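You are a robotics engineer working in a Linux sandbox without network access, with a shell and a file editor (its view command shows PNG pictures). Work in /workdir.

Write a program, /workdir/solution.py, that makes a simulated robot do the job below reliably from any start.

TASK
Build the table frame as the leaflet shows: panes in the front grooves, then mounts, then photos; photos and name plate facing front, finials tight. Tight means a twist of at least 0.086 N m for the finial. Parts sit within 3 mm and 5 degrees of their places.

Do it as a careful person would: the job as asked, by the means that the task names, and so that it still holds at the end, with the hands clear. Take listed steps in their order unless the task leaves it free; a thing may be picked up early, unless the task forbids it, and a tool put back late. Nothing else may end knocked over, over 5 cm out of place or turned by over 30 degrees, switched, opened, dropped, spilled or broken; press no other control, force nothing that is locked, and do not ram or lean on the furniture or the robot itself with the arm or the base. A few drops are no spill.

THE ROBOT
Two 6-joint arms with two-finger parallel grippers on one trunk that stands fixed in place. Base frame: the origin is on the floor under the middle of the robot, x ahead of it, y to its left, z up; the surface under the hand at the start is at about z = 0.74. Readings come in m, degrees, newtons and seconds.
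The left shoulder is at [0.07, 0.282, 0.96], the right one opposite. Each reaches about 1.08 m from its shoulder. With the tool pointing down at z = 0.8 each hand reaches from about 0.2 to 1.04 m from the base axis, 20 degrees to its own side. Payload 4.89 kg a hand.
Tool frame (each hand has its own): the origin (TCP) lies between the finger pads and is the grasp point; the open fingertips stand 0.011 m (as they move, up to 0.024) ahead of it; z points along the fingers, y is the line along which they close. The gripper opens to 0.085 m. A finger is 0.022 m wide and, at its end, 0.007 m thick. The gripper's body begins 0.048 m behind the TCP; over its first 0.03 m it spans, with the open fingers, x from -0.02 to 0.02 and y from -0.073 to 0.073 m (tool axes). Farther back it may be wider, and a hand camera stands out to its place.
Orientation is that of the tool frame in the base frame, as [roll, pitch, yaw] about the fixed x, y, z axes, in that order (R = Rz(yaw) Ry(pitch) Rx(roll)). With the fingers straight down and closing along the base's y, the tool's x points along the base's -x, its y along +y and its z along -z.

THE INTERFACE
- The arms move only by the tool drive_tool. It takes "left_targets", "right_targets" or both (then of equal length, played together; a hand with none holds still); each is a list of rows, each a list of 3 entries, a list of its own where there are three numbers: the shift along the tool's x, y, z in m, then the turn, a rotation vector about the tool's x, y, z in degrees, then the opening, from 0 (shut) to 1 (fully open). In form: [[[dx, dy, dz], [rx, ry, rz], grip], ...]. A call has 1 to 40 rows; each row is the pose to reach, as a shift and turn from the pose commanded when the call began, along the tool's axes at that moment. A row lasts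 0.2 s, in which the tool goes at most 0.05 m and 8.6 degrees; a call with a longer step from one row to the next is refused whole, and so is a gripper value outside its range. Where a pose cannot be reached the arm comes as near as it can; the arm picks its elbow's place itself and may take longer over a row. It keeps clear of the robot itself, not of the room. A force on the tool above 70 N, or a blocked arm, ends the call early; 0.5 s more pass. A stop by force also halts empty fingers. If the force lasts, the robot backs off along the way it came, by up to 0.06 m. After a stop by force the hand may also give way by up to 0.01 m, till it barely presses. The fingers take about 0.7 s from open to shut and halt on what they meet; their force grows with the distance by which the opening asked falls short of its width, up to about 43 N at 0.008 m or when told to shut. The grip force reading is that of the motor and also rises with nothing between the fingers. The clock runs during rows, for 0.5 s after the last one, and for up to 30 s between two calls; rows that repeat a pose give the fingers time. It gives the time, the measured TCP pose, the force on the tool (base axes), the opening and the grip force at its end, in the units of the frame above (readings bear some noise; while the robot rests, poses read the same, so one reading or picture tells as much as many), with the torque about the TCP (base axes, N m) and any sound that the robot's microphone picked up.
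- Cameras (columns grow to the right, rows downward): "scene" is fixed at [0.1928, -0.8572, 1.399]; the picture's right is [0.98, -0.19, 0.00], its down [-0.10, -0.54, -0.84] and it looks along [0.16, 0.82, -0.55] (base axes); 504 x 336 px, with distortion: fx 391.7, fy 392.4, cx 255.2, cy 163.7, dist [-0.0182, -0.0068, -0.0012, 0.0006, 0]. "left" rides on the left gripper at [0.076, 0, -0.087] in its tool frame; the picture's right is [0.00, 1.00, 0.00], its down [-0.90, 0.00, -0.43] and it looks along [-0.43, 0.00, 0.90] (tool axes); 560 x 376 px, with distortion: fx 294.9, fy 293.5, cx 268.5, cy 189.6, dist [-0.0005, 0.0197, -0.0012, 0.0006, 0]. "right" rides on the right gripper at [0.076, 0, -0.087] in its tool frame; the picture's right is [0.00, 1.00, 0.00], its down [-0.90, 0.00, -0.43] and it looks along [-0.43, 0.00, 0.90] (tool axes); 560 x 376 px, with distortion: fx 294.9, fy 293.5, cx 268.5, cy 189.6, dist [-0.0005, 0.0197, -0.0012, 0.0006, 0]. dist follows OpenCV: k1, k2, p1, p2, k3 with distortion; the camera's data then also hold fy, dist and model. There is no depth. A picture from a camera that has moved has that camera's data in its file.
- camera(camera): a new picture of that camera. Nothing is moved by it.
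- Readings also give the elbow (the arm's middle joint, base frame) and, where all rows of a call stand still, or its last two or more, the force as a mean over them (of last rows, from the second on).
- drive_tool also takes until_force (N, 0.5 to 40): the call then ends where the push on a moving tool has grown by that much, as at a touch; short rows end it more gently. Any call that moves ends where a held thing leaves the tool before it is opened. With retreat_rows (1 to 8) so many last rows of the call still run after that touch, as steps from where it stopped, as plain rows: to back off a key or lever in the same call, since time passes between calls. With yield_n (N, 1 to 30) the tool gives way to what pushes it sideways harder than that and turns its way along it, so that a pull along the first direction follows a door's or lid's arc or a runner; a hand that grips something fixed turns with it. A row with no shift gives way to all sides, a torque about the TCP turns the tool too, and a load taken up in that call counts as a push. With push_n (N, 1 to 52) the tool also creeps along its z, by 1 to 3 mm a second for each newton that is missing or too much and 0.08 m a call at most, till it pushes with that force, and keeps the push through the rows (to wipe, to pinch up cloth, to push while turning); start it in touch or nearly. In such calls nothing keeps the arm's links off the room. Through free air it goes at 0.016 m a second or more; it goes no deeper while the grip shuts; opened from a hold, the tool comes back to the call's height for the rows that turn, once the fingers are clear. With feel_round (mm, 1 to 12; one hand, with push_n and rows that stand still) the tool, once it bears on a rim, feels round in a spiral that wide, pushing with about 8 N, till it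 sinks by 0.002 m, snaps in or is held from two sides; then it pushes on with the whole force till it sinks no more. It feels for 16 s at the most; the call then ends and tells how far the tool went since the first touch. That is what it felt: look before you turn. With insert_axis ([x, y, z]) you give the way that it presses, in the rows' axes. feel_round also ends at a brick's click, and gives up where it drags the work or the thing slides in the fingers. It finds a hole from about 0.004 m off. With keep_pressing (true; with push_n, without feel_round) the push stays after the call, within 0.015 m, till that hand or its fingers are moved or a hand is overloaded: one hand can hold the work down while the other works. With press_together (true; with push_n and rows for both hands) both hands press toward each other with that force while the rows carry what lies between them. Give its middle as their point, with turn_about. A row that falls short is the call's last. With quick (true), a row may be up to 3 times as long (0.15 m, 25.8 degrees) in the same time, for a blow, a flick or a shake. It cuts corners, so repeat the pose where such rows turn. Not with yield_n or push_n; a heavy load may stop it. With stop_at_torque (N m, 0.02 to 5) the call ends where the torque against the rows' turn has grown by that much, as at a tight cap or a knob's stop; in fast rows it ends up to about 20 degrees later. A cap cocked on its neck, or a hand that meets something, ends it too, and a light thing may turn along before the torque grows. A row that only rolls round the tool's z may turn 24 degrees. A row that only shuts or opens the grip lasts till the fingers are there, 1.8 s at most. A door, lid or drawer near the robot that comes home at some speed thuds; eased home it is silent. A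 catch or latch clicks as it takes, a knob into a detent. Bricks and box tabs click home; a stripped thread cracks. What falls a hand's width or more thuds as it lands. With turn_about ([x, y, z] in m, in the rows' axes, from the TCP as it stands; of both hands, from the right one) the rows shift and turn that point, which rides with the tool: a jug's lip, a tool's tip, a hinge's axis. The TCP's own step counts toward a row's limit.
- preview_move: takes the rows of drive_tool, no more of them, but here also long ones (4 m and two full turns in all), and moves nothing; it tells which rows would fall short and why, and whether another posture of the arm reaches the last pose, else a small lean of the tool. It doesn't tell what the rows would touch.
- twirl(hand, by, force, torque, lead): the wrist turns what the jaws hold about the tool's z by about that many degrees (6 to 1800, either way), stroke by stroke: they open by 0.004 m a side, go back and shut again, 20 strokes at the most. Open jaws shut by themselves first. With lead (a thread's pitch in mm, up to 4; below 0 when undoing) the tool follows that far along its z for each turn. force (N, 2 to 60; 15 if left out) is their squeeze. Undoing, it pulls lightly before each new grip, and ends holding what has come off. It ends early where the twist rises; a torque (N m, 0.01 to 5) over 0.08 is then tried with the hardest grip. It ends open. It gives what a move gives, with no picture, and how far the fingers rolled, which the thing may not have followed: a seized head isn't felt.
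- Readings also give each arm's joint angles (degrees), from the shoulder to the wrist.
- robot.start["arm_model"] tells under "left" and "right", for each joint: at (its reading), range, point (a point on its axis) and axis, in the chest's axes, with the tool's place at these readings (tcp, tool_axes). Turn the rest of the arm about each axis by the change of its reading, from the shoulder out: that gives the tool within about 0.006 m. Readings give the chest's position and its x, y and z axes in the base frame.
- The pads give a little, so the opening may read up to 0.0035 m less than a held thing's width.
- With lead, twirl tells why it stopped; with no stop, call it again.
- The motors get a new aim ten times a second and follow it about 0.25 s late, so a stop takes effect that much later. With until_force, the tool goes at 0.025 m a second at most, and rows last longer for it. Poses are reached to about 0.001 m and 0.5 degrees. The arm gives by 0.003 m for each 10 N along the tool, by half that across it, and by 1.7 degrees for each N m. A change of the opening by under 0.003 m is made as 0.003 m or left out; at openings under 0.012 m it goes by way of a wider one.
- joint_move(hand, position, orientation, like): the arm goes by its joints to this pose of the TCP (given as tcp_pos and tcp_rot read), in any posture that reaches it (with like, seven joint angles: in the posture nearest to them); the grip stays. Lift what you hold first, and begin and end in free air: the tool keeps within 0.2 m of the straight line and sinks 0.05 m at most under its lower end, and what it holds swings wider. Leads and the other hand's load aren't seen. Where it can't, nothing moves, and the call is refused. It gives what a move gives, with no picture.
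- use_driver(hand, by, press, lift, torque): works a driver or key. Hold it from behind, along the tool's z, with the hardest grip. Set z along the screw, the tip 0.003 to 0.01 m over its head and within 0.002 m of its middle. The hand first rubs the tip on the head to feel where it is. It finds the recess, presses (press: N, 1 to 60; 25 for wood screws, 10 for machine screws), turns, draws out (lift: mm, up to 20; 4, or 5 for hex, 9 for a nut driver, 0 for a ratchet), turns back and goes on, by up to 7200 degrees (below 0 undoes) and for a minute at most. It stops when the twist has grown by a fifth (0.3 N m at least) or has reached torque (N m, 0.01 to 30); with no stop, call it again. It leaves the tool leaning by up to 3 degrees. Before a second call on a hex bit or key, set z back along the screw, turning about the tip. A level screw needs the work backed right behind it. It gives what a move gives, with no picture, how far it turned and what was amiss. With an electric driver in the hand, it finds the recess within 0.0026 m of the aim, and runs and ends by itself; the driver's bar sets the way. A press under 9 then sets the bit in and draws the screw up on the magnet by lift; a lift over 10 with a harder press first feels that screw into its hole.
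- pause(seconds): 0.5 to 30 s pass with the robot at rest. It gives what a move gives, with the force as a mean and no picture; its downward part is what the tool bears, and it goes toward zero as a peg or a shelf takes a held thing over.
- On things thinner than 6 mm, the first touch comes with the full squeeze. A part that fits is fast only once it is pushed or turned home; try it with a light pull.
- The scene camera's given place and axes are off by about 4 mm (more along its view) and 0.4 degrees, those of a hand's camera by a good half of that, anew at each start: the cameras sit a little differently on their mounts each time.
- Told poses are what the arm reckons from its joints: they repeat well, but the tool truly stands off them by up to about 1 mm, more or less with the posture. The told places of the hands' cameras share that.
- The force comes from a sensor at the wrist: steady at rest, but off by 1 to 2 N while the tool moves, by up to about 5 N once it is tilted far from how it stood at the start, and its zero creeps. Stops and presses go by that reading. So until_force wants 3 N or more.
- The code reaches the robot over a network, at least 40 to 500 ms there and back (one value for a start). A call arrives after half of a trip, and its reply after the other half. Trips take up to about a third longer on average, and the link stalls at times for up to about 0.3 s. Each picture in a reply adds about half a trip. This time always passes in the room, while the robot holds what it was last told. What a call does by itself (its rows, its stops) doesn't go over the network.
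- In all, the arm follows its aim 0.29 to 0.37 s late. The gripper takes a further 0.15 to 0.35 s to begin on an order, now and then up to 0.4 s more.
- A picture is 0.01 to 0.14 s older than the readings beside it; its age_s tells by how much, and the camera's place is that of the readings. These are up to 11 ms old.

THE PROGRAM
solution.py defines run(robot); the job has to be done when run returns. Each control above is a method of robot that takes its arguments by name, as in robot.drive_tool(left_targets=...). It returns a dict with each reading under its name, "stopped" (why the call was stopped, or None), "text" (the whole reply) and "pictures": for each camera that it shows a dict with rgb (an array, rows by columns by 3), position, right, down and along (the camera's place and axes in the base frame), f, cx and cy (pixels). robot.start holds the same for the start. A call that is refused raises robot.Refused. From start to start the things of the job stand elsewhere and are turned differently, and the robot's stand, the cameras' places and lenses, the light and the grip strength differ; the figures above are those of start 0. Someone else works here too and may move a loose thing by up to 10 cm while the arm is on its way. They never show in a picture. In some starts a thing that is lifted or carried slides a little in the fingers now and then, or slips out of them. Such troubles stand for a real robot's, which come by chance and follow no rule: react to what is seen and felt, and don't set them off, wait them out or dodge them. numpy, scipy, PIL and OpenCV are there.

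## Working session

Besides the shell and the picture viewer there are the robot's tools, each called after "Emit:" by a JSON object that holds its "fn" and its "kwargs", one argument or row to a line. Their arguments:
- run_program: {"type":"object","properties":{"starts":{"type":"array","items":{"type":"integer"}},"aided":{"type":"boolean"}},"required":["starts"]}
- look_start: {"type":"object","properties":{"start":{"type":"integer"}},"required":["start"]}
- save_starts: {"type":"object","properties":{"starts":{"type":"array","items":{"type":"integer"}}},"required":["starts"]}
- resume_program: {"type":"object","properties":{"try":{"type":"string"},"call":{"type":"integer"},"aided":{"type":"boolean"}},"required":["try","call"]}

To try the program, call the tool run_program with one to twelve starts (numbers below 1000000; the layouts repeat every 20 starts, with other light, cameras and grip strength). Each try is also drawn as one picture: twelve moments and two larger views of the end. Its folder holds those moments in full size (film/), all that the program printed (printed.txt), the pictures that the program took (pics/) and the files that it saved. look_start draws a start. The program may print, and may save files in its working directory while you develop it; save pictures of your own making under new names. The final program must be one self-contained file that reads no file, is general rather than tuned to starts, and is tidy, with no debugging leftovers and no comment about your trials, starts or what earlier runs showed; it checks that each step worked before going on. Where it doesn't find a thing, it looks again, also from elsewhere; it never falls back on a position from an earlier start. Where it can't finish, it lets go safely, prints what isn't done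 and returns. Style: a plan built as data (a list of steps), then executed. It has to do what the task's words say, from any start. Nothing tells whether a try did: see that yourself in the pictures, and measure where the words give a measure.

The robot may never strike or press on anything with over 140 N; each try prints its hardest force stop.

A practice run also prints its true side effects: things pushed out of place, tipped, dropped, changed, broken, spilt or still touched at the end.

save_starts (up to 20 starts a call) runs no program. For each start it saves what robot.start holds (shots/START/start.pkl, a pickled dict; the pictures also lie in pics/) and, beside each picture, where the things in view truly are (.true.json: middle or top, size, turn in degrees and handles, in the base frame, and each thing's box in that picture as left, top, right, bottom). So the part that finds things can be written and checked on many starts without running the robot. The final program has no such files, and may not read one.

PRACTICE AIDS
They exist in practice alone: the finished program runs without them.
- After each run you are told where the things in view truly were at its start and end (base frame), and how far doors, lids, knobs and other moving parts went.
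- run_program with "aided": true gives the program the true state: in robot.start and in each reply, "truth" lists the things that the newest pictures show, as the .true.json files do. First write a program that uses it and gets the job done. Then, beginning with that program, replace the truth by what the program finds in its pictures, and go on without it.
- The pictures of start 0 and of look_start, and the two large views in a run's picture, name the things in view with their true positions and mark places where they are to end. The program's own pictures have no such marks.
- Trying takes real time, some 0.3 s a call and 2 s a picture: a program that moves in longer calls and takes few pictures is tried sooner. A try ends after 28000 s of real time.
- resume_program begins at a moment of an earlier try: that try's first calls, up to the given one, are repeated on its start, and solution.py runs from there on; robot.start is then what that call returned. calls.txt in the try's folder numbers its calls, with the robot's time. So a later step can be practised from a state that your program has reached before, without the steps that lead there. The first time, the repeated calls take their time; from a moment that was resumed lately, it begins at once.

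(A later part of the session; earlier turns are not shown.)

```bash
cd /workdir && cat src/e_cell.py
```

```text
# ---------------------------------------------------------------- the bench (mm from the middle of the base's top)

LOOKOUTS = [(0.40, 0.08), (0.30, 0.25), (0.52, 0.25)]
BASE_VIEWS = [(-60, 30, 280, 0, -10), (0, 130, 280, -90, 0), (-160, 120, 280, -35, 15)]
SIDE_VIEWS = [(-230, 250, 320, 10, 5), (-230, 400, 320, -10, 5), (-100, 420, 320, -20, 0),
              (10, 350, 320, 0, -5), (-100, 250, 320, 20, 0)]
FRONT_VIEWS = [(-130, 250, 280, -90, -5), (-230, 170, 270, -30, -5), (-190, 50, 280, 0, -20)]
ROUND_VIEWS = [(0, 0, 360, 0, -22), (-130, -100, 360, 20, -8), (-130, 100, 360, -30, -8), (10, 150, 360, -90, -5),
               (90, 60, 360, -90, -18), (70, -90, 360, -70, -28)]
SEARCH_PLACES = [(-100, 0), (-100, 300), (-100, -300), (60, 0), (60, 330), (60, -330)]
CLEAR = POST_HEIGHT + RAIL_HEIGHT + FINIAL_HEIGHT + 15
MAT, TABLE, BACK_OF_MAT = -BASE_HEIGHT, -BASE_HEIGHT - 12, 150


class Cell:
    """The robot, the base of the frame, and the parts: loose ones, fallen ones not yet found, and those built in."""

    def __init__(self, robot):
        self.robot, self.readings = robot, robot.start
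        self.arms = {1: Arm(self, "left"), -1: Arm(self, "right")}
        self.base, self.fixtures, self.first_pictures = None, [], []
        self.loose, self.fallen, self.built, self.failed_grips = [], [], {}, []

    def at(self, x=0.0, y=0.0, z=0.0, yaw=0.0):
        """A pose given in millimetres and degrees from the middle of the base's top."""
        return self.base.pose @ Pose(mm(x, y, z), turn(EZ, yaw))

    def hand_at(self, x, y, z, yaw=0.0, lean=0.0):
        return self.at(x, y, z) @ Pose(R=pointing(yaw, lean))

    def offset(self, pose):
        """Where a pose is from the middle of the base's top, in millimetres."""
        return self.base.pose.inverse()(pose.p) / MM

    def level(self, z):
        return self.base.pose.p[2] + z * MM

    def arm_for(self, pose):
        return self.arms[1 if self.offset(pose)[1] > 0 else -1]

    @property
    def laden(self):
        """The arm that holds something, or None."""
        return next((arm for arm in self.arms.values() if arm.load), None)

    @property
    def frame(self):
        return [self.base, *self.built.values()]

    @property
    def known(self):
        return self.frame + self.fixtures + self.loose

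    def obstacles(self, but=None):
        """Points on all that a hand has to keep off. What stands behind the mat counts as a wall."""
        wall = self.base.pose(np.mgrid[BACK_OF_MAT + 15:BACK_OF_MAT + 16, -500:501:12, MAT:130:12].reshape(3, -1).T * MM)
        return cKDTree(np.vstack([wall] + [body.bulk for body in self.known if body is not but]))

    def spots(self, x_range, y_range, spacing, z=MAT):
        return self.base.pose(level_grid(mm(*x_range), mm(*sorted(y_range)), z * MM, spacing))

    def viewing_hand(self, arm, x, y, z, yaw, lean):
        """The hand's pose for this place of the camera, given as for the left arm and mirrored for the right."""
        hand = self.hand_at(x, y * arm.side, z, yaw * arm.side, lean)
        return hand.shifted(-hand.R @ CAMERA.p)

    def view(self, arm, *viewpoint):
        arm.go(self.viewing_hand(arm, *viewpoint))
        return arm.look()

    def park(self, arm):
        home = Pose((0.42, 0.45 * arm.side, 1.122), pointing(-45 * arm.side))
        if not arm.tool.near(home, 5, 5):
            arm.go(home)

    def tour(self, views, x=0.0, y=0.0):
        """The pictures of each arm from those of these views, counted from (x, y), that it can reach."""
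        pictures = {side: [] for side in self.arms}
        for side, arm in self.arms.items():
            for dx, dy, *rest in views if y * side > -130 else []:
                viewpoint = x + dx, y * side + dy, *rest
                if arm.posture(self.viewing_hand(arm, *viewpoint)).in_reach:
                    self.park(arm.other)
                    arm.opening = FULL_OPENING
                    with contextlib.suppress(Trouble):
                        pictures[side].append(self.view(arm, *viewpoint))
        return pictures

    def find_base(self):
        """Look from one place after another, till what is seen has the base's shape from all round."""
        R = pointing(0, -20)
        for (x, y), arm in itertools.product(LOOKOUTS, self.arms.values()):
            arm.mount.pose, arm.other.mount.pose = Pose(), Pose()
            self.park(arm.other)
            arm.go(Pose((x, y * arm.side, 1.24) - R @ CAMERA.p, R))
            pose = find_board([arm.look()], 80, 360, 0.78)
            if pose:
                self.base = Body("base", base_shape(), pose)
                pictures = self.tour(BASE_VIEWS + SIDE_VIEWS)
                self.first_pictures = pictures[1] + pictures[-1]
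                if all(pictures.values()) and calibrate([self.base], self.first_pictures) > 0.6:
                    return pictures
        raise Missing("the base of the frame is nowhere to be seen")

    def side_parts(self, pictures):
        found = []
        for side in pictures:
            spots = self.spots((-200, BACK_OF_MAT), (170 * side, 470 * side), 2.5)
            for finder in (find_posts, find_sheets):
                found += finder(pictures[side], spots, self.base.pose.R)
        return found

    def front_parts(self, pictures):
        pictures = pictures[1] + pictures[-1]
        found = find_plate(pictures, self.spots((-270, -50), (-120, 120), 2), self.base.pose.R)
        finials = find_finials(pictures, self.spots((-280, -50), (-330, 330), 2), self.frame)
        found += off_the_plate(finials, self.loose + [plate for _, plate in found])
        if ("rail", 0) not in self.built:
            found += find_rail(pictures, self.level(MAT), self.frame)
        return found

    def note(self, found):
        """Take what was found in place of what was known of these kinds."""
        kinds = {part.name for _, part in found}
        self.loose = [part for part in self.loose if part.name not in kinds] + [part for _, part in found]
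        print("  found", [(p.name[:6], round(s, 2), *np.round(self.offset(p.pose)[:2]).astype(int).tolist(), int(p.pose.tilt)) for s, p in found])  #D

    def survey(self):
        """Find the base, fit the cameras to it, and find the parts and what they stand in."""
        pictures = self.find_base()
        self.note(self.side_parts({side: pictures[side][len(BASE_VIEWS):] for side in pictures}))
        calibrate([self.base] + self.loose, self.first_pictures)
        pictures = self.tour(FRONT_VIEWS)
        self.first_pictures += pictures[1] + pictures[-1]
        self.note(self.front_parts(pictures))
        self.fixtures = [Body("jig", jig_shape(), self.base.pose)]
        self.fixtures += [Body("holder", holder_shape(part.name), part.pose)
                          for part in self.loose if part.name not in ("rail", "finial")]

    def lose(self, part, pose):
        """Note that a part is out of hand and has to be found again; it was last at this pose."""
        for arm in self.arms.values():
            if arm.load is part:
                arm.load = None
        self.loose = [other for other in self.loose if other is not part]
        part.pose = pose
        self.fallen.append(part)

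    def seek(self, part, seat=None):
        """Look all round the place where a part was last. If found, it joins the loose parts; returns whether it was."""
        x, y, _ = self.offset(Pose(part.middle))
        pictures = self.tour(ROUND_VIEWS, np.clip(x, -100, 60), np.clip(y, -420, 420))
        pictures = pictures[1] + pictures[-1]
        print("  VIEWS", repr(part.name), [p.call for p in pictures])  #D
        fit(pictures, self.frame + self.loose, {picture.slack: spread(0.5, 0.05) for picture in pictures})
        found = self.find_upright(part, pictures, seat)
        if not found:
            found, part.sureness = self.find_stray(part.name, pictures, x, y), 0.1
        if found:
            ways = [Pose()] if part.name.endswith(("post", "finial")) else ways_round(part.name)
            part.pose = min((found.pose @ way for way in ways), key=lambda pose: np.linalg.norm(part.pose.step_to(pose)[3:]))
            part.astray = not part.pose.near(part.home, 2.5, 3)
            print("  sought", part.name, self.offset(part.pose), pp(part.pose)[3:], part.astray)  #D
            self.loose.append(part)
        return bool(found)

    def find_upright(self, part, pictures, seat):
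        """The part, if it has fallen straight down: into its seat, or back to where it came from."""
        guesses = [(part.home, grid(x=(3, 1), y=(8, 1), pitch=(4, 0.5)))]
        if seat and np.linalg.norm((part.pose.p - seat.p)[:2]) < 30 * MM:
            guesses.insert(0, (seat, grid()))
        for guess, sideways in guesses:
            found = Part(part.name, guess)
            share = settle(found, pictures, spread(1, 1.5), self.known, [*misfits(part.name), (sideways, 0.05)])
            print("  guess", round(share, 2), st(guess.step_to(found.pose)))  #D
            empty = guess is part.home and lacks_brass(pictures, found)
            if share > 0.6 and guess.step_to(found.pose)[2] > -2 * MM and not empty:
                return found
        return None

    def could_rest(self, points, gap):
        """Whether a thing with these points on its surface lies within the gap of a support, and is sunk in none."""
        lowest = points[:, 2].min()
        if lowest < self.level(TABLE - 4) or any(body.shape.depth(body.own(points)) > 4 * MM for body in self.frame):
            return False
        return lowest < self.level(MAT) + gap or any(body.shape.distance(body.own(points)) < gap for body in self.known)

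    def find_stray(self, kind, pictures, x, y):
        if kind != "finial":
            low, high = self.at(x - 250, y - 280, TABLE - 4).p, self.at(min(x + 250, 280), y + 280, 290).p
            part = locate(kind, pictures, self.first_pictures, low, high, self.known, self.could_rest)
            return part and levelled(part, [self.level(z) for z in (MAT, TABLE, 0)])
        found = []
        for z in (MAT, TABLE, 0, POST_HEIGHT + RAIL_HEIGHT, POST_HEIGHT + STUD):
            x_range = (-45, 45) if z >= 0 else (-260, BACK_OF_MAT)
            found += find_finials(pictures, self.spots(x_range, (y - 260, y + 260), 2, z), self.frame)
        known = np.array([body.pose.p for body in self.known])
        print("  finials", [(round(s, 2), *np.round(self.offset(p.pose)).astype(int).tolist(), int(p.pose.tilt)) for s, p in distinct(found)])  #D
        found = distinct(off_the_plate(found, self.loose))
        new = [finial for _, finial in found if cdist(known, [finial.pose.p]).min() > 12 * MM]
        return min(new, key=lambda finial: np.linalg.norm(self.offset(finial.pose)[:2] - (x, y)), default=None)

    def nearest(self, kind, pose):
        """The loose part of this kind to use at a pose, one that is astray before all others.
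        If none is known, it is looked for where such parts stand, and then all over the bench."""
        def at_hand():
            parts = [part for part in self.loose if part.name == kind]
            return min(parts, key=lambda part: (not part.astray, np.linalg.norm(part.pose.p - pose.p)), default=None)

        in_front = kind in ("rail", "finial", "name plate")
        finder, usual = (self.front_parts, FRONT_VIEWS) if in_front else (self.side_parts, SIDE_VIEWS)
        for views in (usual, FRONT_VIEWS + SIDE_VIEWS):
            if not at_hand():
                self.note(finder(self.tour(views)))
        if at_hand() or any(self.seek(Part(kind, self.at(x, y, MAT))) for x, y in SEARCH_PLACES):
            return at_hand()
        raise Missing(f"no {kind} is to be seen")
```

```bash
cd /workdir && cat src/f_handle.py
```

```text
# ---------------------------------------------------------------- taking parts

Grip = namedtuple("Grip", "hand opening width")
Grip.__doc__ = """The hand's pose in a part's axes, how far it opens for it and how wide the part is there (mm)."""


def usual_grip(kind, arm, facing=0):
    """The grip in which a part is built in; facing is the yaw of its seat."""
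    R = pointing(-90 * arm.side - facing)
    if kind.endswith("post"):
        return Grip(Pose(mm(0, 0, POST_HEIGHT - 8), R), 38, POST_DEPTH)
    if kind == "rail":
        return Grip(Pose(mm(0, 0, 2 + fingertip(RAIL_WIDTH)), R), 36, RAIL_WIDTH)
    if kind == "finial":
        return Grip(Pose(mm(0, 0, 6 - FINIAL_WAIST + fingertip(FINIAL_WIDTH)), R), 34, FINIAL_WIDTH)
    if kind == "name plate":
        return Grip(backed(Pose(mm(0, 0, 16), pointing(0, 22)), fingertip(PLATE_WIDTH)), FULL_OPENING, PLATE_WIDTH)
    depth = 24 if kind.endswith("photo") else 17
    return Grip(Pose(mm(0, 0, SHEET_HEIGHT + fingertip(3) - depth), R), 20, SIZES[kind][0])


def alike(kind):
    """The ways round in which a part is the same."""
    return ways_round(kind)[:{"mount": 4, "pane": 4, "rail": 4, "double post": 2}.get(kind, 1)]


def usual_grips(kind, arm, facing, ways):
    """The usual grip for each of these ways round, and those near it that will do as well."""
    usual, shifts = usual_grip(kind, arm, facing), [Pose()]
    if kind == "rail":
        shifts = [Pose(mm(0, y, 25 * np.sin(lean * DEG)), turn(EY, -lean)) for lean in (0, 4, 8) for y in (0, 15, -15)]
    elif kind == "name plate":
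        shifts.append(Pose(mm(0, 0, 17), turn(EY, -SLOT_LEAN)) @ Pose(mm(0, 0, -16)))
    return [usual._replace(hand=way @ shift @ usual.hand) for shift in shifts for way in ways]


def inspect(cell, arm, part):
    """Look at a loose part closely from two sides, since it may have been moved."""
    cell.park(arm.other)
    arm.opening = FULL_OPENING
    x, y, _ = cell.offset(part.pose)
    top = cell.offset(Pose(part.pose(part.shape.points).max(axis=0)))[2]
    pictures = []
    for back, yaw in ((30, -45), (0, -90)):
        hand = cell.hand_at(min(x - back, -110) if top < 20 else x - back, y, top + 75, yaw * arm.side)
        arm.go(hand, 0 if pictures else cell.level(CLEAR + 30))
        pictures.append(arm.look())
    before = part.pose  #D
    if part.name == "finial":
        share, seen = settle_finial(pictures, cell.at(x, y, MAT).p)
        part.pose = seen.pose
    else:
        share = refine(part, pictures, cell.frame, yaw=2 if part.name == "rail" else 6)
    print("  inspect", part.name, round(share, 2), cell.offset(part.pose), st(before.step_to(part.pose)))  #D
    if share < 0.45:
        cell.loose = [other for other in cell.loose if other.name != part.name]
        raise Trouble(f"the {part.name} is no longer where it was")
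    part.home = part.pose


def roomy_grip(cell, arms, part, grips, enough=3.0):
    """The first of the grips, and the arm for it, with enough room (mm) on the way in; else the roomiest."""
    others = cell.obstacles(but=part)
    obstacles = others if part.name == "finial" else cell.obstacles()
    floor = min(cell.level(MAT), part.bulk[:, 2].min()) - 2 * MM
    most, best = 0.5, None
    for grip, arm in itertools.product(grips, arms):
        hand, room = part.pose @ grip.hand, enough
        if hand.R[2, 2] > -0.45 or any(hand.near(failed, 8, 12) for failed in cell.failed_grips):
            continue
        for back, up in ((0, 0), (12, 0), (25, 0), (50, 0), (50, 30), (50, 60), (50, 100)):
            room = min(room, arm.room(backed(hand, back).shifted(mm(0, 0, up)), grip.opening, obstacles, floor))
            if room <= most:
                break
        else:
            if jaws_shape(grip.opening).depth(hand.inverse()(others.data)) > MM:
                continue
            most, best = room, (arm, grip)
            if room == enough:
                break
    if not best:
        raise Missing(f"the {part.name} lies where the fingers cannot get at it")
    print("  room", round(most, 1), best[0].name, pp(best[1].hand), best[1][1:], (part.pose @ best[1].hand).R[:, 2])  #D
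    return best


def take(cell, arm, part, grip, height=0.0):
    """Come in along the fingers and grip the part; it then lies square between the pads."""
    hand, arm.opening = part.pose @ grip.hand, grip.opening
    arm.go(backed(hand, 50), height)
    stopped = arm.move(hand, step=10, until_force=8)
    if stopped and not arm.tool.near(hand, 3, 3):
        raise Trouble(f"the fingers met something on the way to the {part.name}")
    arm.grip(0)
    print("  take", part.name, round(arm.width, 1), st(hand.step_to(arm.tool)), arm.reading("ft_force"), arm.reading("grip_force"))  #D
    arm.least_width = 0.4 * grip.width
    if arm.width < max(grip.width - 3.5, arm.least_width):
        raise Trouble(f"the fingers did not get hold of the {part.name}")
    held, pads = arm.tool.inverse() @ part.pose, Pose(mm(0, 0, fingertip(grip.width) - 8))
    across = np.abs(held.R[1]).argmax()
    held = pads @ Pose(R=swing(held.R[:, across] * np.sign(held.R[1, across]), EY)) @ pads.inverse() @ held
    gripped = grip.hand.p if grip.width == BORDER else mm(0, 0, SIZES[part.name][2] / 2)
    arm.load, arm.held, arm.drift = part, held.shifted(-EY * held(gripped)[1]), Pose()
    cell.loose = [other for other in cell.loose if other is not part]


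def pick_up(cell, arms, part, grips):
    """Take a part by the first of these grips that has room, and lift it. Returns the arm."""
    arm, grip = roomy_grip(cell, arms, part, grips)
    cell.park(arm.other)
    hand = part.pose @ grip.hand
    try:
        take(cell, arm, part, grip, cell.level(CLEAR + 70) if part.astray else 0)
    except Trouble:
        cell.failed_grips += [hand] if part.astray or part.name == "finial" else []
        cell.lose(part, part.pose)
        raise
    if part.astray:
        arm.look(); cell.robot.camera(camera="scene"); print("  gripped", REC.n)  #D
        arm.shift(z=40 if part.name == "finial" else 80, step=5, until_force=25)
        arm.look(); print("  lifted", REC.n, arm.width, arm.reading("ft_force"), st(hand.step_to(arm.tool)))  #D
    else:
        arm.move(backed(arm.aim, 60) if part.name == "rail" else arm.aim.shifted(mm(0, 0, 40)), step=10)
    return arm


def fetch(cell, kind, seat):
    """Get a part of this kind into a hand, in its usual grip. Returns the arm."""
    facing = 180 * (seat.R[:, 0] @ cell.base.pose.R[:, 0] < 0)
    if cell.laden:
        return regrip(cell, cell.laden, facing)
    part = cell.nearest(kind, seat)
    arm = cell.arm_for(part.pose)
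    if not part.astray:
        inspect(cell, arm, part)
        with contextlib.suppress(Missing):
            return pick_up(cell, [arm], part, usual_grips(kind, arm, facing, [Pose()]))
    part.astray = True
    for hand in (arm, arm.other):
        with contextlib.suppress(Missing):
            return regrip(cell, pick_up(cell, [hand], part, usual_grips(kind, hand, facing, alike(kind))), facing)
    grips = border_grips(part) + all_grips(kind, lying=True)
    if lies_flat(part):
        with contextlib.suppress(Missing):
            return regrip(cell, pick_up(cell, [arm, arm.other], part, grips), facing)
        raise_sheet(cell, part)
    return regrip(cell, pick_up(cell, [arm, arm.other], part, grips), facing)


# ---------------------------------------------------------------- putting parts in

Fitting = namedtuple("Fitting", "above entry span play")
Fitting.__doc__ = """How a part goes in (mm): it is watched at the height above and engages at the height entry;
it does so up to span either side of its middle, and has to be steady within play along x and y."""
NUDGES = [(0, 0), (0, 0), (0.5, 0), (-0.5, 0), (0, 0.8), (0, -0.8), (1, 0), (-1, 0), (0, 0), (0, 0)]


def low_way(cell, arm, target, ceiling):
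    """Poses that take the hand to over the target, rising only where it or its load would come too close."""
    obstacles, floor, load = cell.obstacles(), cell.level(MAT), arm.held(arm.load.shape.bulk)

    def room(hand):
        by_load = min(obstacles.query(hand(load))[0].min(), hand(load)[:, 2].min() - floor) / MM
        return min(by_load, arm.room(hand, round(arm.width), obstacles, floor))

    z, way = arm.tool.p[2], []
    hands = waypoints(arm.tool, arm.route(target.at_height(z), 0), 25)
    for here, ahead in zip([arm.tool, *hands], [*hands, hands[-1]]):
        while z < ceiling and min(room(here.at_height(z)), room(ahead.at_height(z))) < 20:
            z += 10 * MM
        way.append(here.at_height(z))
    return way


def carry(cell, arm, pose):
    """Bring the load to this pose, passing over everything. What would bounce and roll far is kept low."""
    target, lowest = arm.hand_for(pose), arm.load_pose(arm.load.shape.points)[:, 2].min()
    height = arm.tool.p[2] + cell.level(25 if arm.load.name == "name plate" else CLEAR) - lowest
    if arm.load.name.endswith(("post", "finial")):
        way = low_way(cell, arm, target, height)
        print("  way", [int(cell.offset(hand)[2]) for hand in way])  #D
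        if arm.move(*way):
            raise Trouble(f"the {arm.load.name} could not be carried to its place")
        height = 0.0
    arm.go(target, height)


def both_views(cell, arm, viewpoint):
    """Pictures of both hands, set right by the edges of the frame."""
    arm.other.opening = FULL_OPENING
    pictures = [arm.look(), cell.view(arm.other, *viewpoint)]
    slacks = {picture.slack: spread(0.7, 0.08) for picture in pictures}
    fit(pictures, cell.frame, slacks, [arm.load] if arm.load else [], reaches=(2, 1.2, 0.9))
    return pictures


def viewpoint_for(cell, arm, kind, seat):
    """From where the other hand's camera watches a part go into its seat."""
    special = {"rail": (-190, 200, 290, -45, 35), "name plate": (-120, 270, 150, -70, 35)}
    return special.get(kind, (-170, cell.offset(seat)[1] * arm.other.side + 150, 278, -40, 32))


def watch(cell, arm, viewpoint, unsure=False):
    """Measure with both cameras how the load sits in the hand; it may have slid along the pads."""
    part = arm.load
    part.pose = arm.load_pose
    pictures = both_views(cell, arm, viewpoint)
    arm.drift = pictures[0].drift
    part.pose = arm.load_pose
    if unsure:
        search(part, pictures, arm.held.own_steps(grid(x=(20, 2), z=(20, 2), pitch=(24, 1.5))), cell.frame, blur=1.6)
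    own = np.abs(arm.held.R.T)
    freedom = np.concatenate([own @ mm(1, 0.3, 1), own @ (0.15, 0.4, 0.15) * DEG * (3 if unsure else 1)])
    in_hand = (arm.drift @ arm.tool).inverse() @ part.pose
    slides = in_hand.own_steps(grid(x=(8, 1), z=(10, 1), pitch=(0 if part.name == "finial" else 6, 0.5)))
    lengthways = (grid(y=(110, 1)), 0.03) if part.name == "rail" else (grid(z=(30, 1)), 0.08)
    share = settle(part, pictures, freedom, cell.frame, [(grid(z=(12, 0.5)), 0.02), (slides, 0.08), lengthways])
    print("  watch", round(share, 2), st(arm.load_pose.step_to(part.pose)), round(arm.width, 1), REC.n)  #D
    if share < 0.42:
        raise Trouble(f"the {part.name} cannot be made out in the hand")
    arm.held = (arm.drift @ arm.tool).inverse() @ part.pose
    return pictures


def steady(arm, goal, fitting):
    """Bring the load over the goal. The arm's steps are coarser than the play, so it tries till one fits."""
    target = arm.hand_for(goal)
    stopped = arm.move(target, step=4, until_force=4)
    for count in range(10):
        error = goal.step_to(arm.load_pose)
        skew = abs(error[5]) * fitting.span
        if stopped or (np.abs(error[:2]) / MM + (skew, 0) < fitting.play).all():
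            break
        target = target.shifted(-0.7 * goal.R @ (error[:3] * (1, 1, 0)))
        wiggle = turn(EZ, 1.5 * (-1) ** count * (skew > 0.6 * fitting.play[0]))
        arm.drive([target @ Pose(mm(0, 0, -6), wiggle)] * 2 + [target.shifted(mm(0, 0, 3)), target, target])
    print("  steady", count, bool(stopped), st(goal.step_to(arm.load_pose)))  #D
    return stopped


def feel_in(cell, arm, seat, fitting):
    """Lower the load from above its seat till it has engaged; where it misses, measure anew."""
    carry(cell, arm, seat @ Pose(mm(0, 0, fitting.above)))
    for nudge in NUDGES:
        watch(cell, arm, viewpoint_for(cell, arm, arm.load.name, seat))
        arm.move(arm.hand_for(seat @ Pose(mm(*nudge, fitting.above))))
        stopped = (steady(arm, seat @ Pose(mm(*nudge, fitting.entry + 3)), fitting)
                   or arm.shift(z=-3 - min(7, fitting.entry - 2), step=1, until_force=4))
        print("  probe", nudge, bool(stopped), st(seat.step_to(arm.load_pose)), arm.reading("ft_force"))  #D
        if not stopped:
            return
        arm.shift(z=fitting.above - height_over(arm, seat), step=5)
    raise Trouble(f"the {arm.load.name} does not go in")


def height_over(arm, seat):
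    return seat.step_to(arm.load_pose)[2] / MM


def lower(arm, seat, height=0.0, force=None):
    """Go on down to this height over the seat; with a force, till the load bears on its seat."""
    arm.shift(z=height + 2 * bool(force) - height_over(arm, seat), step=5, until_force=8)
    if force:
        arm.shift(z=-5 - force / 2, step=1, until_force=force)
    short = height_over(arm, seat) - height
    print("  lower", st(seat.step_to(arm.load_pose)), arm.reading("ft_force"))  #D
    if short > 7:
        raise Trouble(f"the {arm.load.name} sticks {short:.0f} mm short of its place")


def release(cell, arm, opening, distance=60):
    """Let go and draw back. The part counts as fallen till it has been seen in its place."""
    part = arm.load
    cell.lose(part, arm.load_pose)
    arm.grip(opening)
    arm.move(backed(arm.aim, distance), step=15)
    return part


def confirm(cell, arm, part, seat):
    """See that the part sits at its seat."""
    arm.grip(FULL_OPENING)
    pictures = both_views(cell, arm, viewpoint_for(cell, arm, part.name, seat))
    part.pose = seat
    share = settle(part, pictures, spread(1, [0.5, 0.5, 1.5]), cell.frame, misfits(part.name))
    print("  confirm", part.name, round(share, 2), st(seat.step_to(part.pose)), REC.n, cell.readings["clock"])  #D
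    if share < 0.5 or not part.pose.near(seat, 2.5, 4):
        raise Trouble(f"the {part.name} does not sit right")
    cell.fallen.remove(part)
    return part
```

```bash
cd /workdir && cat src/g_recover.py
```

```text
# ---------------------------------------------------------------- parts that lie askew

SHOWING_HEIGHT, LEAN_RANGE = 370, (-65, 25)


@functools.lru_cache
def all_grips(kind, lying=False):
    """Every way to grip a part over one of its edges, the surest first.

    A thin part can also be scooped: the hand is skewed against it, so one finger gets under its raised edge."""
    size, axes, grips = np.array(SIZES[kind], float), np.eye(3), []
    for (across, inward, along), sign, flip in itertools.product(itertools.permutations(range(3)), (1, -1), (1, -1)):
        width, reach = size[across], size[along] / 2 - 13
        if width > PLATE_WIDTH:
            continue
        y, z = flip * axes[across], sign * axes[inward]
        wanted = -min(0.3 * size[along], 60) if size[along] > SHEET_HEIGHT else 0
        places = [place for place in range(-120, 121, 20) if abs(place) <= max(reach, 0)]
        depths = [depth for depth in (18, 14, 10, 7) if depth < size[inward]] or [10] + [size[inward] + 1.5] * lying
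        skews = (0, 20, -20, 35, -35, 45, -45) if lying and width < 4 else (0,)
        for place, depth, slant, skew, play in itertools.product(places, depths, (0, 25, -25, 45, -45), skews, (6, 3, 2)):
            middle = size[2] / 2 * EZ + place * axes[along] + z * (depth - size[inward]) / 2
            R = np.c_[np.cross(y, z), y, z] @ turn(EY, slant) @ turn(EX, skew)
            opening = round(width / np.cos(skew * DEG) + depth * abs(np.sin(skew * DEG)) + 2 * play)
            cost = abs(place - wanted) / 40 + abs(slant) / 20 + abs(skew) / 20 - depth / 4 - play / 2
            hand = backed(Pose(middle * MM, R), fingertip(width) - depth / 2 * np.cos(skew * DEG))
            grips.append((cost, Grip(hand, opening, width)))
    return [grip for _, grip in sorted(grips, key=lambda pair: pair[0])]


def lies_flat(part):
    return SIZES[part.name][2] == SHEET_HEIGHT and abs(part.pose.R[2, 0]) > 0.999


def border_grips(part):
    """A mount that lies flat can be pinched across its border, with one finger in its window."""
    if part.name != "mount" or not lies_flat(part):
        return []
    z, grips = -EX * np.sign(part.pose.R[2, 0]), []
    sides = [(EY, (SHEET_WIDTH - BORDER) / 2, place * EZ) for place in (0, 15, -15, 30, -30)]
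    sides += [(EZ, (SHEET_HEIGHT - BORDER) / 2, place * EY) for place in (0, 12, -12)]
    for (y, distance, along), side, flip in itertools.product(sides, (1, -1), (1, -1)):
        tips = Pose((SHEET_HEIGHT / 2 * EZ + side * distance * y + along + z) * MM, np.c_[np.cross(flip * y, z), flip * y, z])
        grips.append(Grip(backed(tips, fingertip(BORDER)), BORDER + 8, BORDER))
    return grips


Push = namedtuple("Push", "cost arm hand opening ahead gap length")
Push.__doc__ = """A way to push a flat sheet of this length by the gap (mm) along ahead, from this pose of the hand."""
PUSH_FORCE, TIP_LEAN = 12, 3.6


def pushes(cell, sheet):
    """The ways to push a flat sheet against something fixed with the sides of both fingertips.
    The hand leans a little, so that the tips' leading edges meet the sheet's edge at half its height."""
    obstacles, floor = cell.obstacles(but=sheet), sheet.middle[2] - 4 * MM
    fixed = cKDTree(np.vstack([body.bulk for body in (cell.base, *cell.fixtures)]))
    low = obstacles.data[obstacles.data[:, 2] < floor + 9 * MM]
    for axis, sign in itertools.product((1, 2), (1, -1)):
        length, width, ahead = SIZES[sheet.name][axis], SIZES[sheet.name][3 - axis], sign * sheet.pose.R[:, axis]
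        edge = Pose(sheet.middle - ahead * length / 2 * MM, np.c_[ahead, np.cross(EZ, ahead), EZ])
        points = edge.inverse()(low) / MM
        points = points[(np.abs(points[:, 1]) < width / 2) & (points[:, 0] > length - 4)]
        stop = points[points[:, 0] < points[:, 0].min(initial=length + 250) + 1.5]
        if not len(stop) or fixed.query(edge(stop * MM))[0].max() > 2 * MM:
            continue
        gap, contact = max(stop[:, 0].min() - length, 0), stop[:, 1].mean()
        way = [(-3, 0, 100), (-3, 0, 50), (-3, 0, 15), *((x, 0, 0) for x in np.linspace(-3, gap, 8))]
        way += [(gap + length * (1 - np.cos(a)), 0, length * np.sin(a)) for a in np.linspace(0, np.pi / 2, 10)]
        for opening, yaw, arm in itertools.product((60, 40, 20), (0, 180), cell.arms.values()):
            aside = np.clip(contact, *np.multiply((-1, 1), (width - opening) / 2 - 5))
            R = edge.R @ turn(EY, -TIP_LEAN) @ pointing(yaw)
            hand = backed(Pose(edge(mm(-11, aside, -0.7)), R), fingertip(opening))
            room = min(arm.room(hand.shifted(edge.R @ mm(*at)), opening, obstacles, floor - 2 * MM) for at in way)
            cost = gap + 10 * max(abs(contact - aside) - opening / 2, 0) - opening / 2 + 20 * (arm is not cell.arm_for(hand))
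            if room > 1.5 and not any(hand.near(failed, 8, 12) for failed in cell.failed_grips):
                yield Push(cost, arm, hand, opening, ahead, gap, length)


def raise_sheet(cell, sheet):
    """Wedge a flat sheet, too wide for the fingers, against something fixed and walk its near edge up till it stands."""
    push = min(pushes(cell, sheet), key=lambda push: push.cost, default=None)
    if not push:
        raise Missing(f"the {sheet.name} lies where the fingers cannot get at it")
    _, arm, hand, arm.opening, ahead, gap, length = push
    print("  push", arm.name, cell.offset(hand), push[3:])  #D
    cell.park(arm.other)
    cell.failed_grips.append(hand)
    arm.go(hand.shifted(mm(0, 0, 50) - ahead * 3 * MM), cell.level(CLEAR + 70))
    cell.lose(sheet, sheet.pose)
    if arm.shift(z=-46, step=10, until_force=8) or not arm.shift(z=-8, step=0.5, until_force=3):
        raise Trouble(f"the fingers do not come down beside the {sheet.name}")
    arm.move(arm.tool.shifted(mm(0, 0, 0.2)))
    unloaded = arm.reading("ft_force")
    print("  down", st(hand.step_to(arm.tool)), unloaded)  #D
    if not arm.move(arm.aim.shifted(ahead * (gap + 30) * MM), step=3, until_force=PUSH_FORCE):
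        raise Trouble(f"nothing stops the {sheet.name}")
    print("  wedged", st(hand.step_to(arm.tool)), arm.reading("ft_force"))  #D
    shift, across = arm.tool.p - hand.p, np.cross(EZ, ahead)
    foot, reach = Pose(arm.tool.p + ahead * (length - 2) * MM, hand.R), length - 4
    for angle in (0, 0, 3, *range(6, 91, 6)):
        spoke = turn(across, angle) @ -ahead
        if arm.move(foot.shifted(spoke * reach * MM), step=5):
            arm.move(foot.shifted(spoke * reach * MM), step=5)
        force = (arm.reading("ft_force") - unloaded) @ spoke
        reach += 0.17 * (force - PUSH_FORCE)
        print("  raise", angle, round(force, 1), round(reach, 1), arm.reading("ft_force") - unloaded, (arm.tool.p - foot.p) / MM)  #D
        if angle % 30 == 0: arm.look()  #D
        if reach < length - 14:
            raise Trouble(f"the {sheet.name} slid off the fingertips")
    arm.shift(z=8, step=1)
    arm.look()  #D
    arm.shift(z=40)
    arm.look()  #D
    pivot = Pose(sheet.middle + ahead * length / 2 * MM)
    standing = pivot @ Pose(R=turn(across, 90)) @ pivot.inverse() @ sheet.pose
    sheet.pose = standing.shifted(ahead * (shift @ ahead - 1.4 * MM) - EZ * 1.4 * MM)
    cell.fallen.remove(sheet)
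    cell.loose.append(sheet)


def examine(cell, arm):
    """Show both sides of the load to the other hand's camera, to see how and which way round it is held."""
    part, ways = arm.load, ways_round(arm.load.name)
    merits = np.zeros(len(ways))
    for yaw in (-90, 90):
        cell.park(arm.other)
        arm.go(cell.hand_at(0, 0, SHOWING_HEIGHT, yaw * arm.side))
        pictures = watch(cell, arm, (-170, 150, SHOWING_HEIGHT, -40, 32), unsure=True)
        merits += [likeness(pictures, Part(part.name, part.pose @ way)) for way in ways]
    print("  examine", merits, pp(arm.held))  #D
    cell.park(arm.other)
    if merits.max() > merits[0] + part.sureness:
        arm.held = arm.held @ ways[merits.argmax()]
    part.sureness = max(part.sureness, merits.max() - np.median(merits))


def meeting(cell, giver, has, wanted):
    """A pose of the giving hand, which has the part in one grip, at which the other can take it by the wanted one.
    The two hands lean toward each other, high over the frame. None if the grips do not go together."""
    taker = has.hand.inverse() @ wanted.hand
    if not 55 < taker.tilt < 133:
        return None
    own = hand_shape(round(has.width) + 12).bulk
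    if min(hand_shape(wanted.opening).distance(backed(taker, back).inverse()(own)) for back in (0, 25, 50)) < 5 * MM:
        return None
    across, up = unit(EZ - taker.R[:, 2]) * giver.other.side, -unit(EZ + taker.R[:, 2])
    for yaw in (0, 25, -25):
        hand = cell.at(-40, 0, SHOWING_HEIGHT, yaw) @ Pose(R=[np.cross(across, up), across, up]) @ Pose(-taker.p / 2)
        postures = [arm.posture(backed(pose, back)) for arm, pose in ((giver, hand), (giver.other, hand @ taker))
                    for back in (0, 65, 130)]
        if all(posture.in_reach and abs(posture.twist) < TWIST_LIMIT - 5 for posture in postures):
            return hand
    return None


def hand_over(cell, giver, grips):
    """Pass the load to the other hand, by the first of these grips that the giving hand leaves free."""
    taker, part, has = giver.other, giver.load, Grip(giver.held.inverse(), 0, giver.width)
    for grip in grips:
        hand = meeting(cell, giver, has, grip)
        if hand:
            break
    else:
        raise Trouble(f"the {part.name} cannot be passed to the other hand")
    print("  hand over", pp(grip.hand), grip[1:], pp(hand))  #D
    giver.go(hand)
    part.pose, taker.opening = giver.load_pose, grip.opening
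    taker.go(backed(part.pose @ grip.hand, 130))
    taker.move(backed(part.pose @ grip.hand, 50))
    take(cell, taker, part, grip)
    taker.look(); cell.robot.camera(camera="scene")  #D
    giver.load = None
    giver.grip(min(giver.width + 12, FULL_OPENING))
    giver.move(backed(giver.aim, 130), step=15)
    cell.park(giver)
    return taker


def regrip(cell, arm, facing):
    """Pass the load from hand to hand till one of them has it in its usual grip. Returns that arm."""
    kind = arm.load.name
    examine(cell, arm)
    for _ in range(5):
        own = usual_grip(kind, arm, facing)
        for way in alike(kind):
            if (arm.held @ way).inverse().near(own.hand, 22 if kind == "rail" else 9, 13):
                arm.held, arm.load.astray = arm.held @ way, False
                return arm
        direct = usual_grips(kind, arm.other, facing, alike(kind))
        roundabout = (grip for grip in all_grips(kind) if meeting(cell, arm.other, grip, own))
        arm = hand_over(cell, arm, itertools.chain(direct, roundabout, all_grips(kind)))
        if arm.load.sureness < 0.3 and len(alike(kind)) < len(ways_round(kind)):
            examine(cell, arm)
    raise Trouble(f"the {kind} cannot be turned the right way")


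def upright_lean(axis):
    """The lean of the hand at which a finial stands upright, from its axis in the hand."""
    return -np.arctan2(axis[0], -axis[2]) / DEG


def finial_grips(finial):
    """Ways to grip a finial that is not on its foot. Best are those in which the hand can tip it upright."""
    axis, middle, grips = finial.pose.R[:, 2], finial.pose(mm(0, 0, FINIAL_HEIGHT / 2 - FINIAL_WAIST)), []
    heading, height = np.arctan2(axis[1], axis[0]) / DEG, np.interp(abs(axis[2]), (0, 1), (FINIAL_WIDTH, FINIAL_HEIGHT)) / 2
    for yaw, lean, roll, aside, play in itertools.product(
            heading + np.arange(0, 360, 15), (25, 15, 0, -25, -45), (0, 20, -20), (0, 4, -4), (6, 3)):
        R = pointing(yaw, lean) @ turn(EX, roll)
        endwise, wanted = abs(axis @ R[:, 1]), upright_lean(axis @ R)
        opening = round(FINIAL_WIDTH * np.sqrt(max(1 - endwise ** 2, 0)) + FINIAL_HEIGHT * endwise + 2 * play)
        depth = min((height - 1.5 - np.abs(R[2, :2]) @ (11, opening / 2 + 7.5)) / -R[2, 2], 7)
        if depth > 1 and (roll == 0 or endwise < 0.4):
            hand = backed(Pose(middle + turn(EZ, yaw)[:, 0] * aside * MM, R), fingertip(FINIAL_WIDTH) - depth)
            left = abs(wanted - np.clip(wanted, *LEAN_RANGE)) + 30 * endwise if endwise < 0.3 else 140 - 60 * endwise
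            cost = left + abs(roll) + 3 * abs(aside) - 4 * play - 2 * depth
            grips.append((cost, Grip(finial.pose.inverse() @ hand, opening, FINIAL_WIDTH)))
    return [grip for _, grip in sorted(grips, key=lambda pair: pair[0])]


def stand_up(cell, arm):
    """Set a finial down on a free spot, tipping the hand so that it comes as near upright as can be."""
    finial, axis, obstacles = arm.load, arm.held.R[:, 2], cell.obstacles()
    middle, opening = arm.held(mm(0, 0, FINIAL_HEIGHT / 2 - FINIAL_WAIST)), round(arm.width) + 12
    best = np.clip(upright_lean(axis), *LEAN_RANGE) if abs(axis[1]) < 0.3 else 0
    for lean, y, x in itertools.product((best, max(best, -55), 0), (120, 90, 150, 60, 30, 0, -30), (-115, -100, -135)):
        R = cell.base.pose.R @ pointing(90 * arm.side, lean)
        hand = Pose(cell.at(x, y * arm.side, MAT + 16).p - R @ middle, R)
        if min(arm.room(hand.shifted(mm(0, 0, up)), opening, obstacles, cell.level(MAT - 6)) for up in (0, 30, 60)) > 6:
            break
    else:
        raise Trouble("there is no room to set the finial down")
    print("  stand", upright_lean(axis), lean, pp(arm.held), cell.offset(hand))  #D
    carry(cell, arm, hand.shifted(mm(0, 0, 35)) @ arm.held)
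    arm.move(hand.shifted(mm(0, 0, 10)), step=15, until_force=6)
    arm.shift(z=-22, step=1, until_force=4)
    print("  stood", cell.offset(arm.load_pose), arm.reading("ft_force"))  #D
    release(cell, arm, opening, 35)
    cell.fallen.remove(finial)
    cell.loose.append(finial)
    finial.astray = False
    arm.shift(z=100)


def stand_back(cell):
    """Open empty fingers and park both hands."""
    for arm in sorted(cell.arms.values(), key=lambda arm: arm.load is not None):
        arm.aim = arm.tool
        if not arm.load and arm.opening == 0:
            arm.grip(min(arm.width + 10, FULL_OPENING))
        arm.move(arm.aim.shifted(mm(0, 0, 40)) if arm.load else backed(arm.aim, 50), step=10)
        cell.park(arm)


def put_down(cell):
    """Set what a parked hand holds down where it came from or, failing that, right under the hand."""
    for arm in cell.arms.values():
        if arm.load:
            above = arm.hand_for(arm.load.home).shifted(mm(0, 0, CLEAR + BASE_HEIGHT))
            if above.R[2, 2] < -0.9 and arm.posture(above).in_reach:
                arm.go(above)
            arm.shift(z=-400, step=4, until_force=4)
            release(cell, arm, min(arm.width + 12, FULL_OPENING))
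            cell.park(arm)
```

```bash
cd /workdir && cat src/h_steps.py src/y_plan.py src/z_run.py; cat dev/e10.py dev/rec.py
```

```text
# ---------------------------------------------------------------- the steps

TIGHT = 0.12


def post_tops(cell):
    posts = {place: part for (kind, place), part in cell.built.items() if kind.endswith("post")}
    return np.array([cell.offset(posts[place].pose @ Pose(mm(0, 0, POST_HEIGHT))) for place in sorted(posts)])


def seat_for(cell, kind, place):
    """Where a part belongs. Parts that go on the posts follow these as they were seen to stand."""
    if kind.endswith("post"):
        return cell.at(0, POST_Y[place], 0, 180 if place == len(POST_Y) - 1 else 0)
    if kind == "name plate":
        return cell.at(SLOT_X, 0, -SLOT_DEPTH)
    tops = post_tops(cell)
    if kind == "finial":
        return cell.at(*tops[place] + (0, 0, RAIL_HEIGHT + FINIAL_WAIST))
    if kind == "rail":
        slope, x = np.polyfit(tops[:, 1], tops[:, 0], 1)
        return cell.at(x, tops[:, 1].mean(), POST_HEIGHT, -np.arctan(slope) / DEG)
    (x, y, _), (dx, dy, _) = tops[place:place + 2].mean(axis=0), tops[place] - tops[place + 1]
    groove = {"pane": -1, "mount": 0}.get(kind, 1)
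    return cell.at(x + groove * GROOVE_PITCH, y, 0, -np.arctan2(dx, dy) / DEG)


def set_post(cell, kind, seat):
    arm = fetch(cell, kind, seat)
    feel_in(cell, arm, seat, Fitting(TENON + 12, TENON, 6, (0.45, 0.45)))
    lower(arm, seat, force=15)
    return confirm(cell, arm, release(cell, arm, 38), seat)


def slide_sheet(cell, kind, seat):
    """A sheet with a neighbour behind it is let go just above that one, and slides down the rest."""
    arm = fetch(cell, kind, seat)
    feel_in(cell, arm, seat, Fitting(POST_HEIGHT + STUD + 12, POST_HEIGHT, SHEET_WIDTH / 2, (0.45, 0.6)))
    if kind.endswith("photo"):
        lower(arm, seat, force=5)
    else:
        tips = arm.held.inverse()(mm((-11, 0, fingertip(3)), (11, 0, fingertip(3))))[:, 2].min() / MM
        lower(arm, seat, height=SHEET_HEIGHT - tips + 1.5)
    return confirm(cell, arm, release(cell, arm, 14), seat)


def lay_rail(cell, kind, seat):
    arm = fetch(cell, kind, seat)
    feel_in(cell, arm, seat, Fitting(STUD + 12, STUD, POST_Y[0], (0.7, 0.5)))
    lower(arm, seat, force=10)
    return confirm(cell, arm, release(cell, arm, 36), seat)


def set_plate(cell, kind, seat):
    """The slot is too close to the frame for fingers on the plate's faces, so they hold its ends."""
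    arm = fetch(cell, kind, seat)
    feel_in(cell, arm, seat, Fitting(SLOT_DEPTH + 12, SLOT_DEPTH, PLATE_WIDTH / 2, (0.5, 0.4)))
    lower(arm, seat, force=6)
    return confirm(cell, arm, release(cell, arm, FULL_OPENING), seat)


def pick_finial(cell, seat):
    """Pick up a finial: from straight above if it is on its foot and has room, else in any way, as astray."""
    finial = cell.nearest("finial", seat)
    arm = cell.arm_for(finial.pose)
    if not finial.astray:
        inspect(cell, arm, finial)
    if finial.pose.tilt < 20:
        finial.pose, usual = Pose(finial.pose.p), usual_grip("finial", arm)
        grips = [usual._replace(hand=Pose(R=turn(EZ, yaw * arm.side)) @ usual.hand) for yaw in (0, 20, -20, 45, 70, 90)]
        with contextlib.suppress(Missing):
            pick_up(cell, [arm], finial, grips)
            arm.held, finial.astray = Pose(arm.held.p, usual.hand.R.T), False
            return arm
    finial.astray = True
    return pick_up(cell, [arm, arm.other], finial, finial_grips(finial))


def fetch_finial(cell, seat):
    """Get a finial into a hand from straight above; one that lies is stood on its foot first. Returns the arm."""
    for _ in range(7):
        arm = cell.laden or pick_finial(cell, seat)
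        if not arm.load.astray:
            return arm
        stand_up(cell, arm)
    raise Trouble("the finial does not stay on its foot")


def screw_finial(cell, kind, seat):
    """Set the finial on the end of its stud and twirl it down till the twist has risen."""
    thread = STUD - RAIL_HEIGHT
    fitting = Fitting(thread + 12, thread, 0, (0.5, 0.5))
    started = [part for part in cell.loose if np.linalg.norm((part.pose.p - seat.p)[:2]) < 3 * MM]
    if started:
        arm, finial = cell.arm_for(seat), started[0]
        cell.park(arm.other)
        finial.pose = seat.at_height(finial.pose.p[2])
        take(cell, arm, finial, usual_grip(kind, arm))
    else:
        arm = fetch_finial(cell, seat)
        carry(cell, arm, seat @ Pose(mm(0, 0, fitting.above)))
        watch(cell, arm, viewpoint_for(cell, arm, kind, seat))
        cell.park(arm.other)
        steady(arm, seat @ Pose(mm(0, 0, thread + 3)), fitting)
        arm.shift(z=-12, step=1, until_force=4)
        print("  on stud", st(seat.step_to(arm.load_pose)))  #D
    finial, centred = arm.load, arm.tool
    cell.lose(finial, arm.load_pose)
    arm.opening = FINIAL_WIDTH + 9
    for _ in range(4):
        reply = arm.call("twirl", hand=arm.name, by=900, lead=1.0, torque=TIGHT)
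        print("  twirl", st(centred.step_to(arm.tool)), reply["stopped"])  #D
        arm.aim = arm.tool
        if reply["stopped"]:
            break
        arm.move(centred.at_height(arm.tool.p[2]))
    if "torque" not in (reply["stopped"] or ""):
        raise Trouble("the finial does not come tight")
    arm.move(backed(arm.aim, 60), step=15)
    return confirm(cell, arm, finial, seat)


# ---------------------------------------------------------------- the plan

Step = namedtuple("Step", "action kind place")

PLAN = [
    Step(set_post, "double post", 2), Step(set_post, "end post", 3),
    Step(set_post, "double post", 1), Step(set_post, "end post", 0),
    Step(slide_sheet, "hill photo", 0), Step(slide_sheet, "boat photo", 1), Step(slide_sheet, "sunset photo", 2),
    *(Step(slide_sheet, "mount", bay) for bay in range(3)),
    *(Step(slide_sheet, "pane", bay) for bay in range(3)),
    Step(lay_rail, "rail", 0),
    *(Step(screw_finial, "finial", place) for place in (1, 0, 2, 3)),
    Step(set_plate, "name plate", 0),
]
ATTEMPTS = 12


def perform(cell, step):
    """Do one step. After a mishap the hands stand back, what has fallen is found, and the step is tried anew."""
    seat, tries_with_load = seat_for(cell, step.kind, step.place), 0
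    for attempt in range(ATTEMPTS):
        try:
            if attempt:
                stand_back(cell)
            if tries_with_load >= 3:
                put_down(cell)
            while cell.fallen:
                part = cell.fallen[0]
                found = cell.seek(part, seat)
                cell.fallen.remove(part)
                if found and step.kind != "finial" and part.pose.near(seat, 2.5, 4):
                    cell.loose.remove(part)
                    return part, seat
            return step.action(cell, step.kind, seat), seat
        except (Trouble, cell.robot.Refused) as trouble:
            print(f"{step.kind} {step.place + 1}: {trouble}")
            tries_with_load = tries_with_load + 1 if cell.laden else 0
    raise Missing(f"the {step.kind} could not be fitted in {ATTEMPTS} attempts")


def build(cell):
    for step in PLAN:
        if (step.kind, step.place) not in cell.built:
            print("STEP", step.kind, step.place, REC.n)  #D
            part, seat = perform(cell, step)
            part.pose = Pose([*part.pose.p[:2], seat.p[2]], seat.R)
            cell.built[step.kind, step.place] = part
            cell.failed_grips.clear()
            snapshot(cell, PLAN.index(step))  #D


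def run(robot):
    cell = Cell(robot)
    try:
        cell.survey()
        build(cell)
    except (Trouble, Missing, robot.Refused) as trouble:
        print(f"Stopping: {trouble}")
    for tidy_up in (stand_back, put_down) if cell.base else ():
        with contextlib.suppress(Trouble, robot.Refused):
            tidy_up(cell)
    undone = [f"{step.kind} {step.place + 1}" for step in PLAN if (step.kind, step.place) not in cell.built]
    print("Not done: " + ", ".join(undone) if undone else "The frame is built.")
import traceback
def run(robot):
    r=Rec(robot); cell=Cell(r)
    try:
        try:
            if STATE: restore(cell,STATE)
            else: cell.survey(); snapshot(cell,'survey')
            build(cell)
        except (Trouble, Missing, robot.Refused) as trouble:
            print(f"Stopping: {trouble}"); print(traceback.format_exc())
        for tidy_up in (stand_back, put_down) if cell.base else ():
            with contextlib.suppress(Trouble, robot.Refused):
                tidy_up(cell)
        print('UNDONE',[f"{step.kind} {step.place + 1}" for step in PLAN if (step.kind, step.place) not in cell.built])
    except Exception: print(traceback.format_exc())
    finally: r.save()


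import pickle as _pk, time as _tm, base64 as _b64
class Rec:
    def __init__(s, r):
        global REC
        REC=s; s.r=r; s.start=r.start; s.Refused=r.Refused; s.log=[('start',{},s.strip(r.start))]; s.t0=_tm.time(); s.n=0; s.fits=[]; s.states=[]
    def strip(s,o):
        o=dict(o); o['pictures']={c:{k:v for k,v in p.items() if k!='rgb'} for c,p in o.get('pictures',{}).items()}; return o
    def __getattr__(s,name):
        f=getattr(s.r,name)
        def g(**kw):
            o=f(**kw); s.n+=1
            s.log.append((name,kw,s.strip(o)))
            if name not in('camera','preview_move') and (VERBOSE or (o.get('stopped') and 'as much as was asked' not in o['text']) or 'sound' in o['text'] or 'heard' in o['text']):
                h=kw.get('hand') or ('left' if 'left_targets' in kw else 'right')
                extra=[l for l in o['text'].split('\n') if not l.startswith(('left','right','chest','clock','truth','done'))]
                print('     #%d %s %s t=%.0f'%(s.n,name[:5],h[0],o['clock']),np.round(np.array(o[h+'_tcp_pos'])*1000,1),o[h+'_tcp_rot'],'F',o[h+'_ft_force'],'w',o[h+'_gripper_width'],' | '.join(l for l in extra if not l.startswith(('hardest press','stops so far','strokes'))).replace('; the commanded pose is now the measured one','')[:300])
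            return o
        return g
    def save(s):
        _pk.dump(s.log,open('log.pkl','wb')); _pk.dump(s.fits,open('fits.pkl','wb')); _pk.dump(s.states,open('states.pkl','wb'))
VERBOSE=False
import builtins as _bi
_DBG=open('dbg.txt','w')
def print(*a):
    _bi.print(*a,file=_DBG,flush=True)
np.set_printoptions(precision=2, suppress=True, linewidth=200)
np.set_printoptions(legacy='1.25') if np.__version__[0]=='2' else 0
def st(s): return np.concatenate([s[:3]*1000,s[3:]/DEG])
def pp(P): return np.concatenate([P.p*1000,rotvec(P.R)/DEG])
_look=Arm.look
def _look2(self):
    p=_look(self); p.call=REC.n; return p
Arm.look=_look2
_fit=fit
def fit(pictures,bodies,free,*a,**k):
    r=_fit(pictures,bodies,free,*a,**k)
    REC.fits.append((REC.n,[(p.call,p.pose.p,p.pose.R) for p in pictures if p.told.p[2]<5],[(b.name,b.pose.p,b.pose.R,r[b]) for b in bodies if b.name!='pads']))
    return r
def _P(P): return (P.p.tolist(),P.R.tolist())
def _B(b): return (b.name,_P(b.pose),_P(b.home),b.astray)
def _U(t):
    b=Part(t[0],Pose(*t[1])); b.home=Pose(*t[2]); b.astray=t[3]; return b
def snapshot(cell,tag):
    REC.states.append((tag,REC.n,dict(base=_P(cell.base.pose),loose=[_B(b) for b in cell.loose],fallen=[_B(b) for b in cell.fallen],built={tuple(k):_B(b) for k,b in cell.built.items()},
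        fixtures=[(b.shape.blocks.tolist(),_P(b.pose)) for b in cell.fixtures],
        arms={s:(_P(a.mount.pose),_P(a.aim),a.opening,a.load and (_B(a.load),_P(a.held),a.least_width)) for s,a in cell.arms.items()})))
    REC.save()
def old_first(cell,run):
    import glob,os
    f='/workdir/runs/'+run; log=_pk.load(open(f+'/log.pkl','rb')); n=_pk.load(open(f+'/states.pkl','rb'))[0][1]
    files=[x for x in sorted(glob.glob(f+'/pics/*.png'),key=lambda x:int(os.path.basename(x).split('_')[0])) if not os.path.basename(x).startswith('000')]
    out=[]
    for i,x in zip([i for i,l in enumerate(log) if l[0]=='camera'],files):
        if i>n: break
        h=log[i][1]['camera']; data=dict(log[i][2]['pictures'][h]); data['rgb']=cv2.imread(x)[:,:,::-1]
        keep=cell.readings,cell.robot; cell.readings=log[i-1][2]
        class R: camera=staticmethod(lambda camera:{'pictures':{h:data}})
        cell.robot=R; out.append(cell.arms[1 if h=='left' else -1].look()); cell.readings,cell.robot=keep
    return out[1:]
def restore(cell,d):
    cell.base=Body('base',base_shape(),Pose(*d['base'])); cell.loose=[_U(t) for t in d['loose']]; cell.fallen=[_U(t) for t in d['fallen']]; cell.built={k:_U(t) for k,t in d['built'].items()}
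    cell.fixtures=[]
    for blocks,P in d['fixtures']:
        sh=Shape(); sh.blocks=np.array(blocks); cell.fixtures.append(Body('fixture',sh,Pose(*P)))
    for s,(m,aim,o,load) in d['arms'].items():
        a=cell.arms[s]; a.mount.pose=Pose(*m); a.aim=Pose(*aim); a.opening=o
        if load: a.load=_U(load[0]); a.held=Pose(*load[1]); a.least_width=load[2]
    if cell.fixtures: cell.fixtures[0].shape=jig_shape()
    if globals().get('RUN'): cell.first_pictures=old_first(cell,RUN)
_seek=Cell.seek
def _seek2(self,part,seat=None):
    snapshot(self,'seek%d'%REC.n); return _seek(self,part,seat)
Cell.seek=_seek2
```

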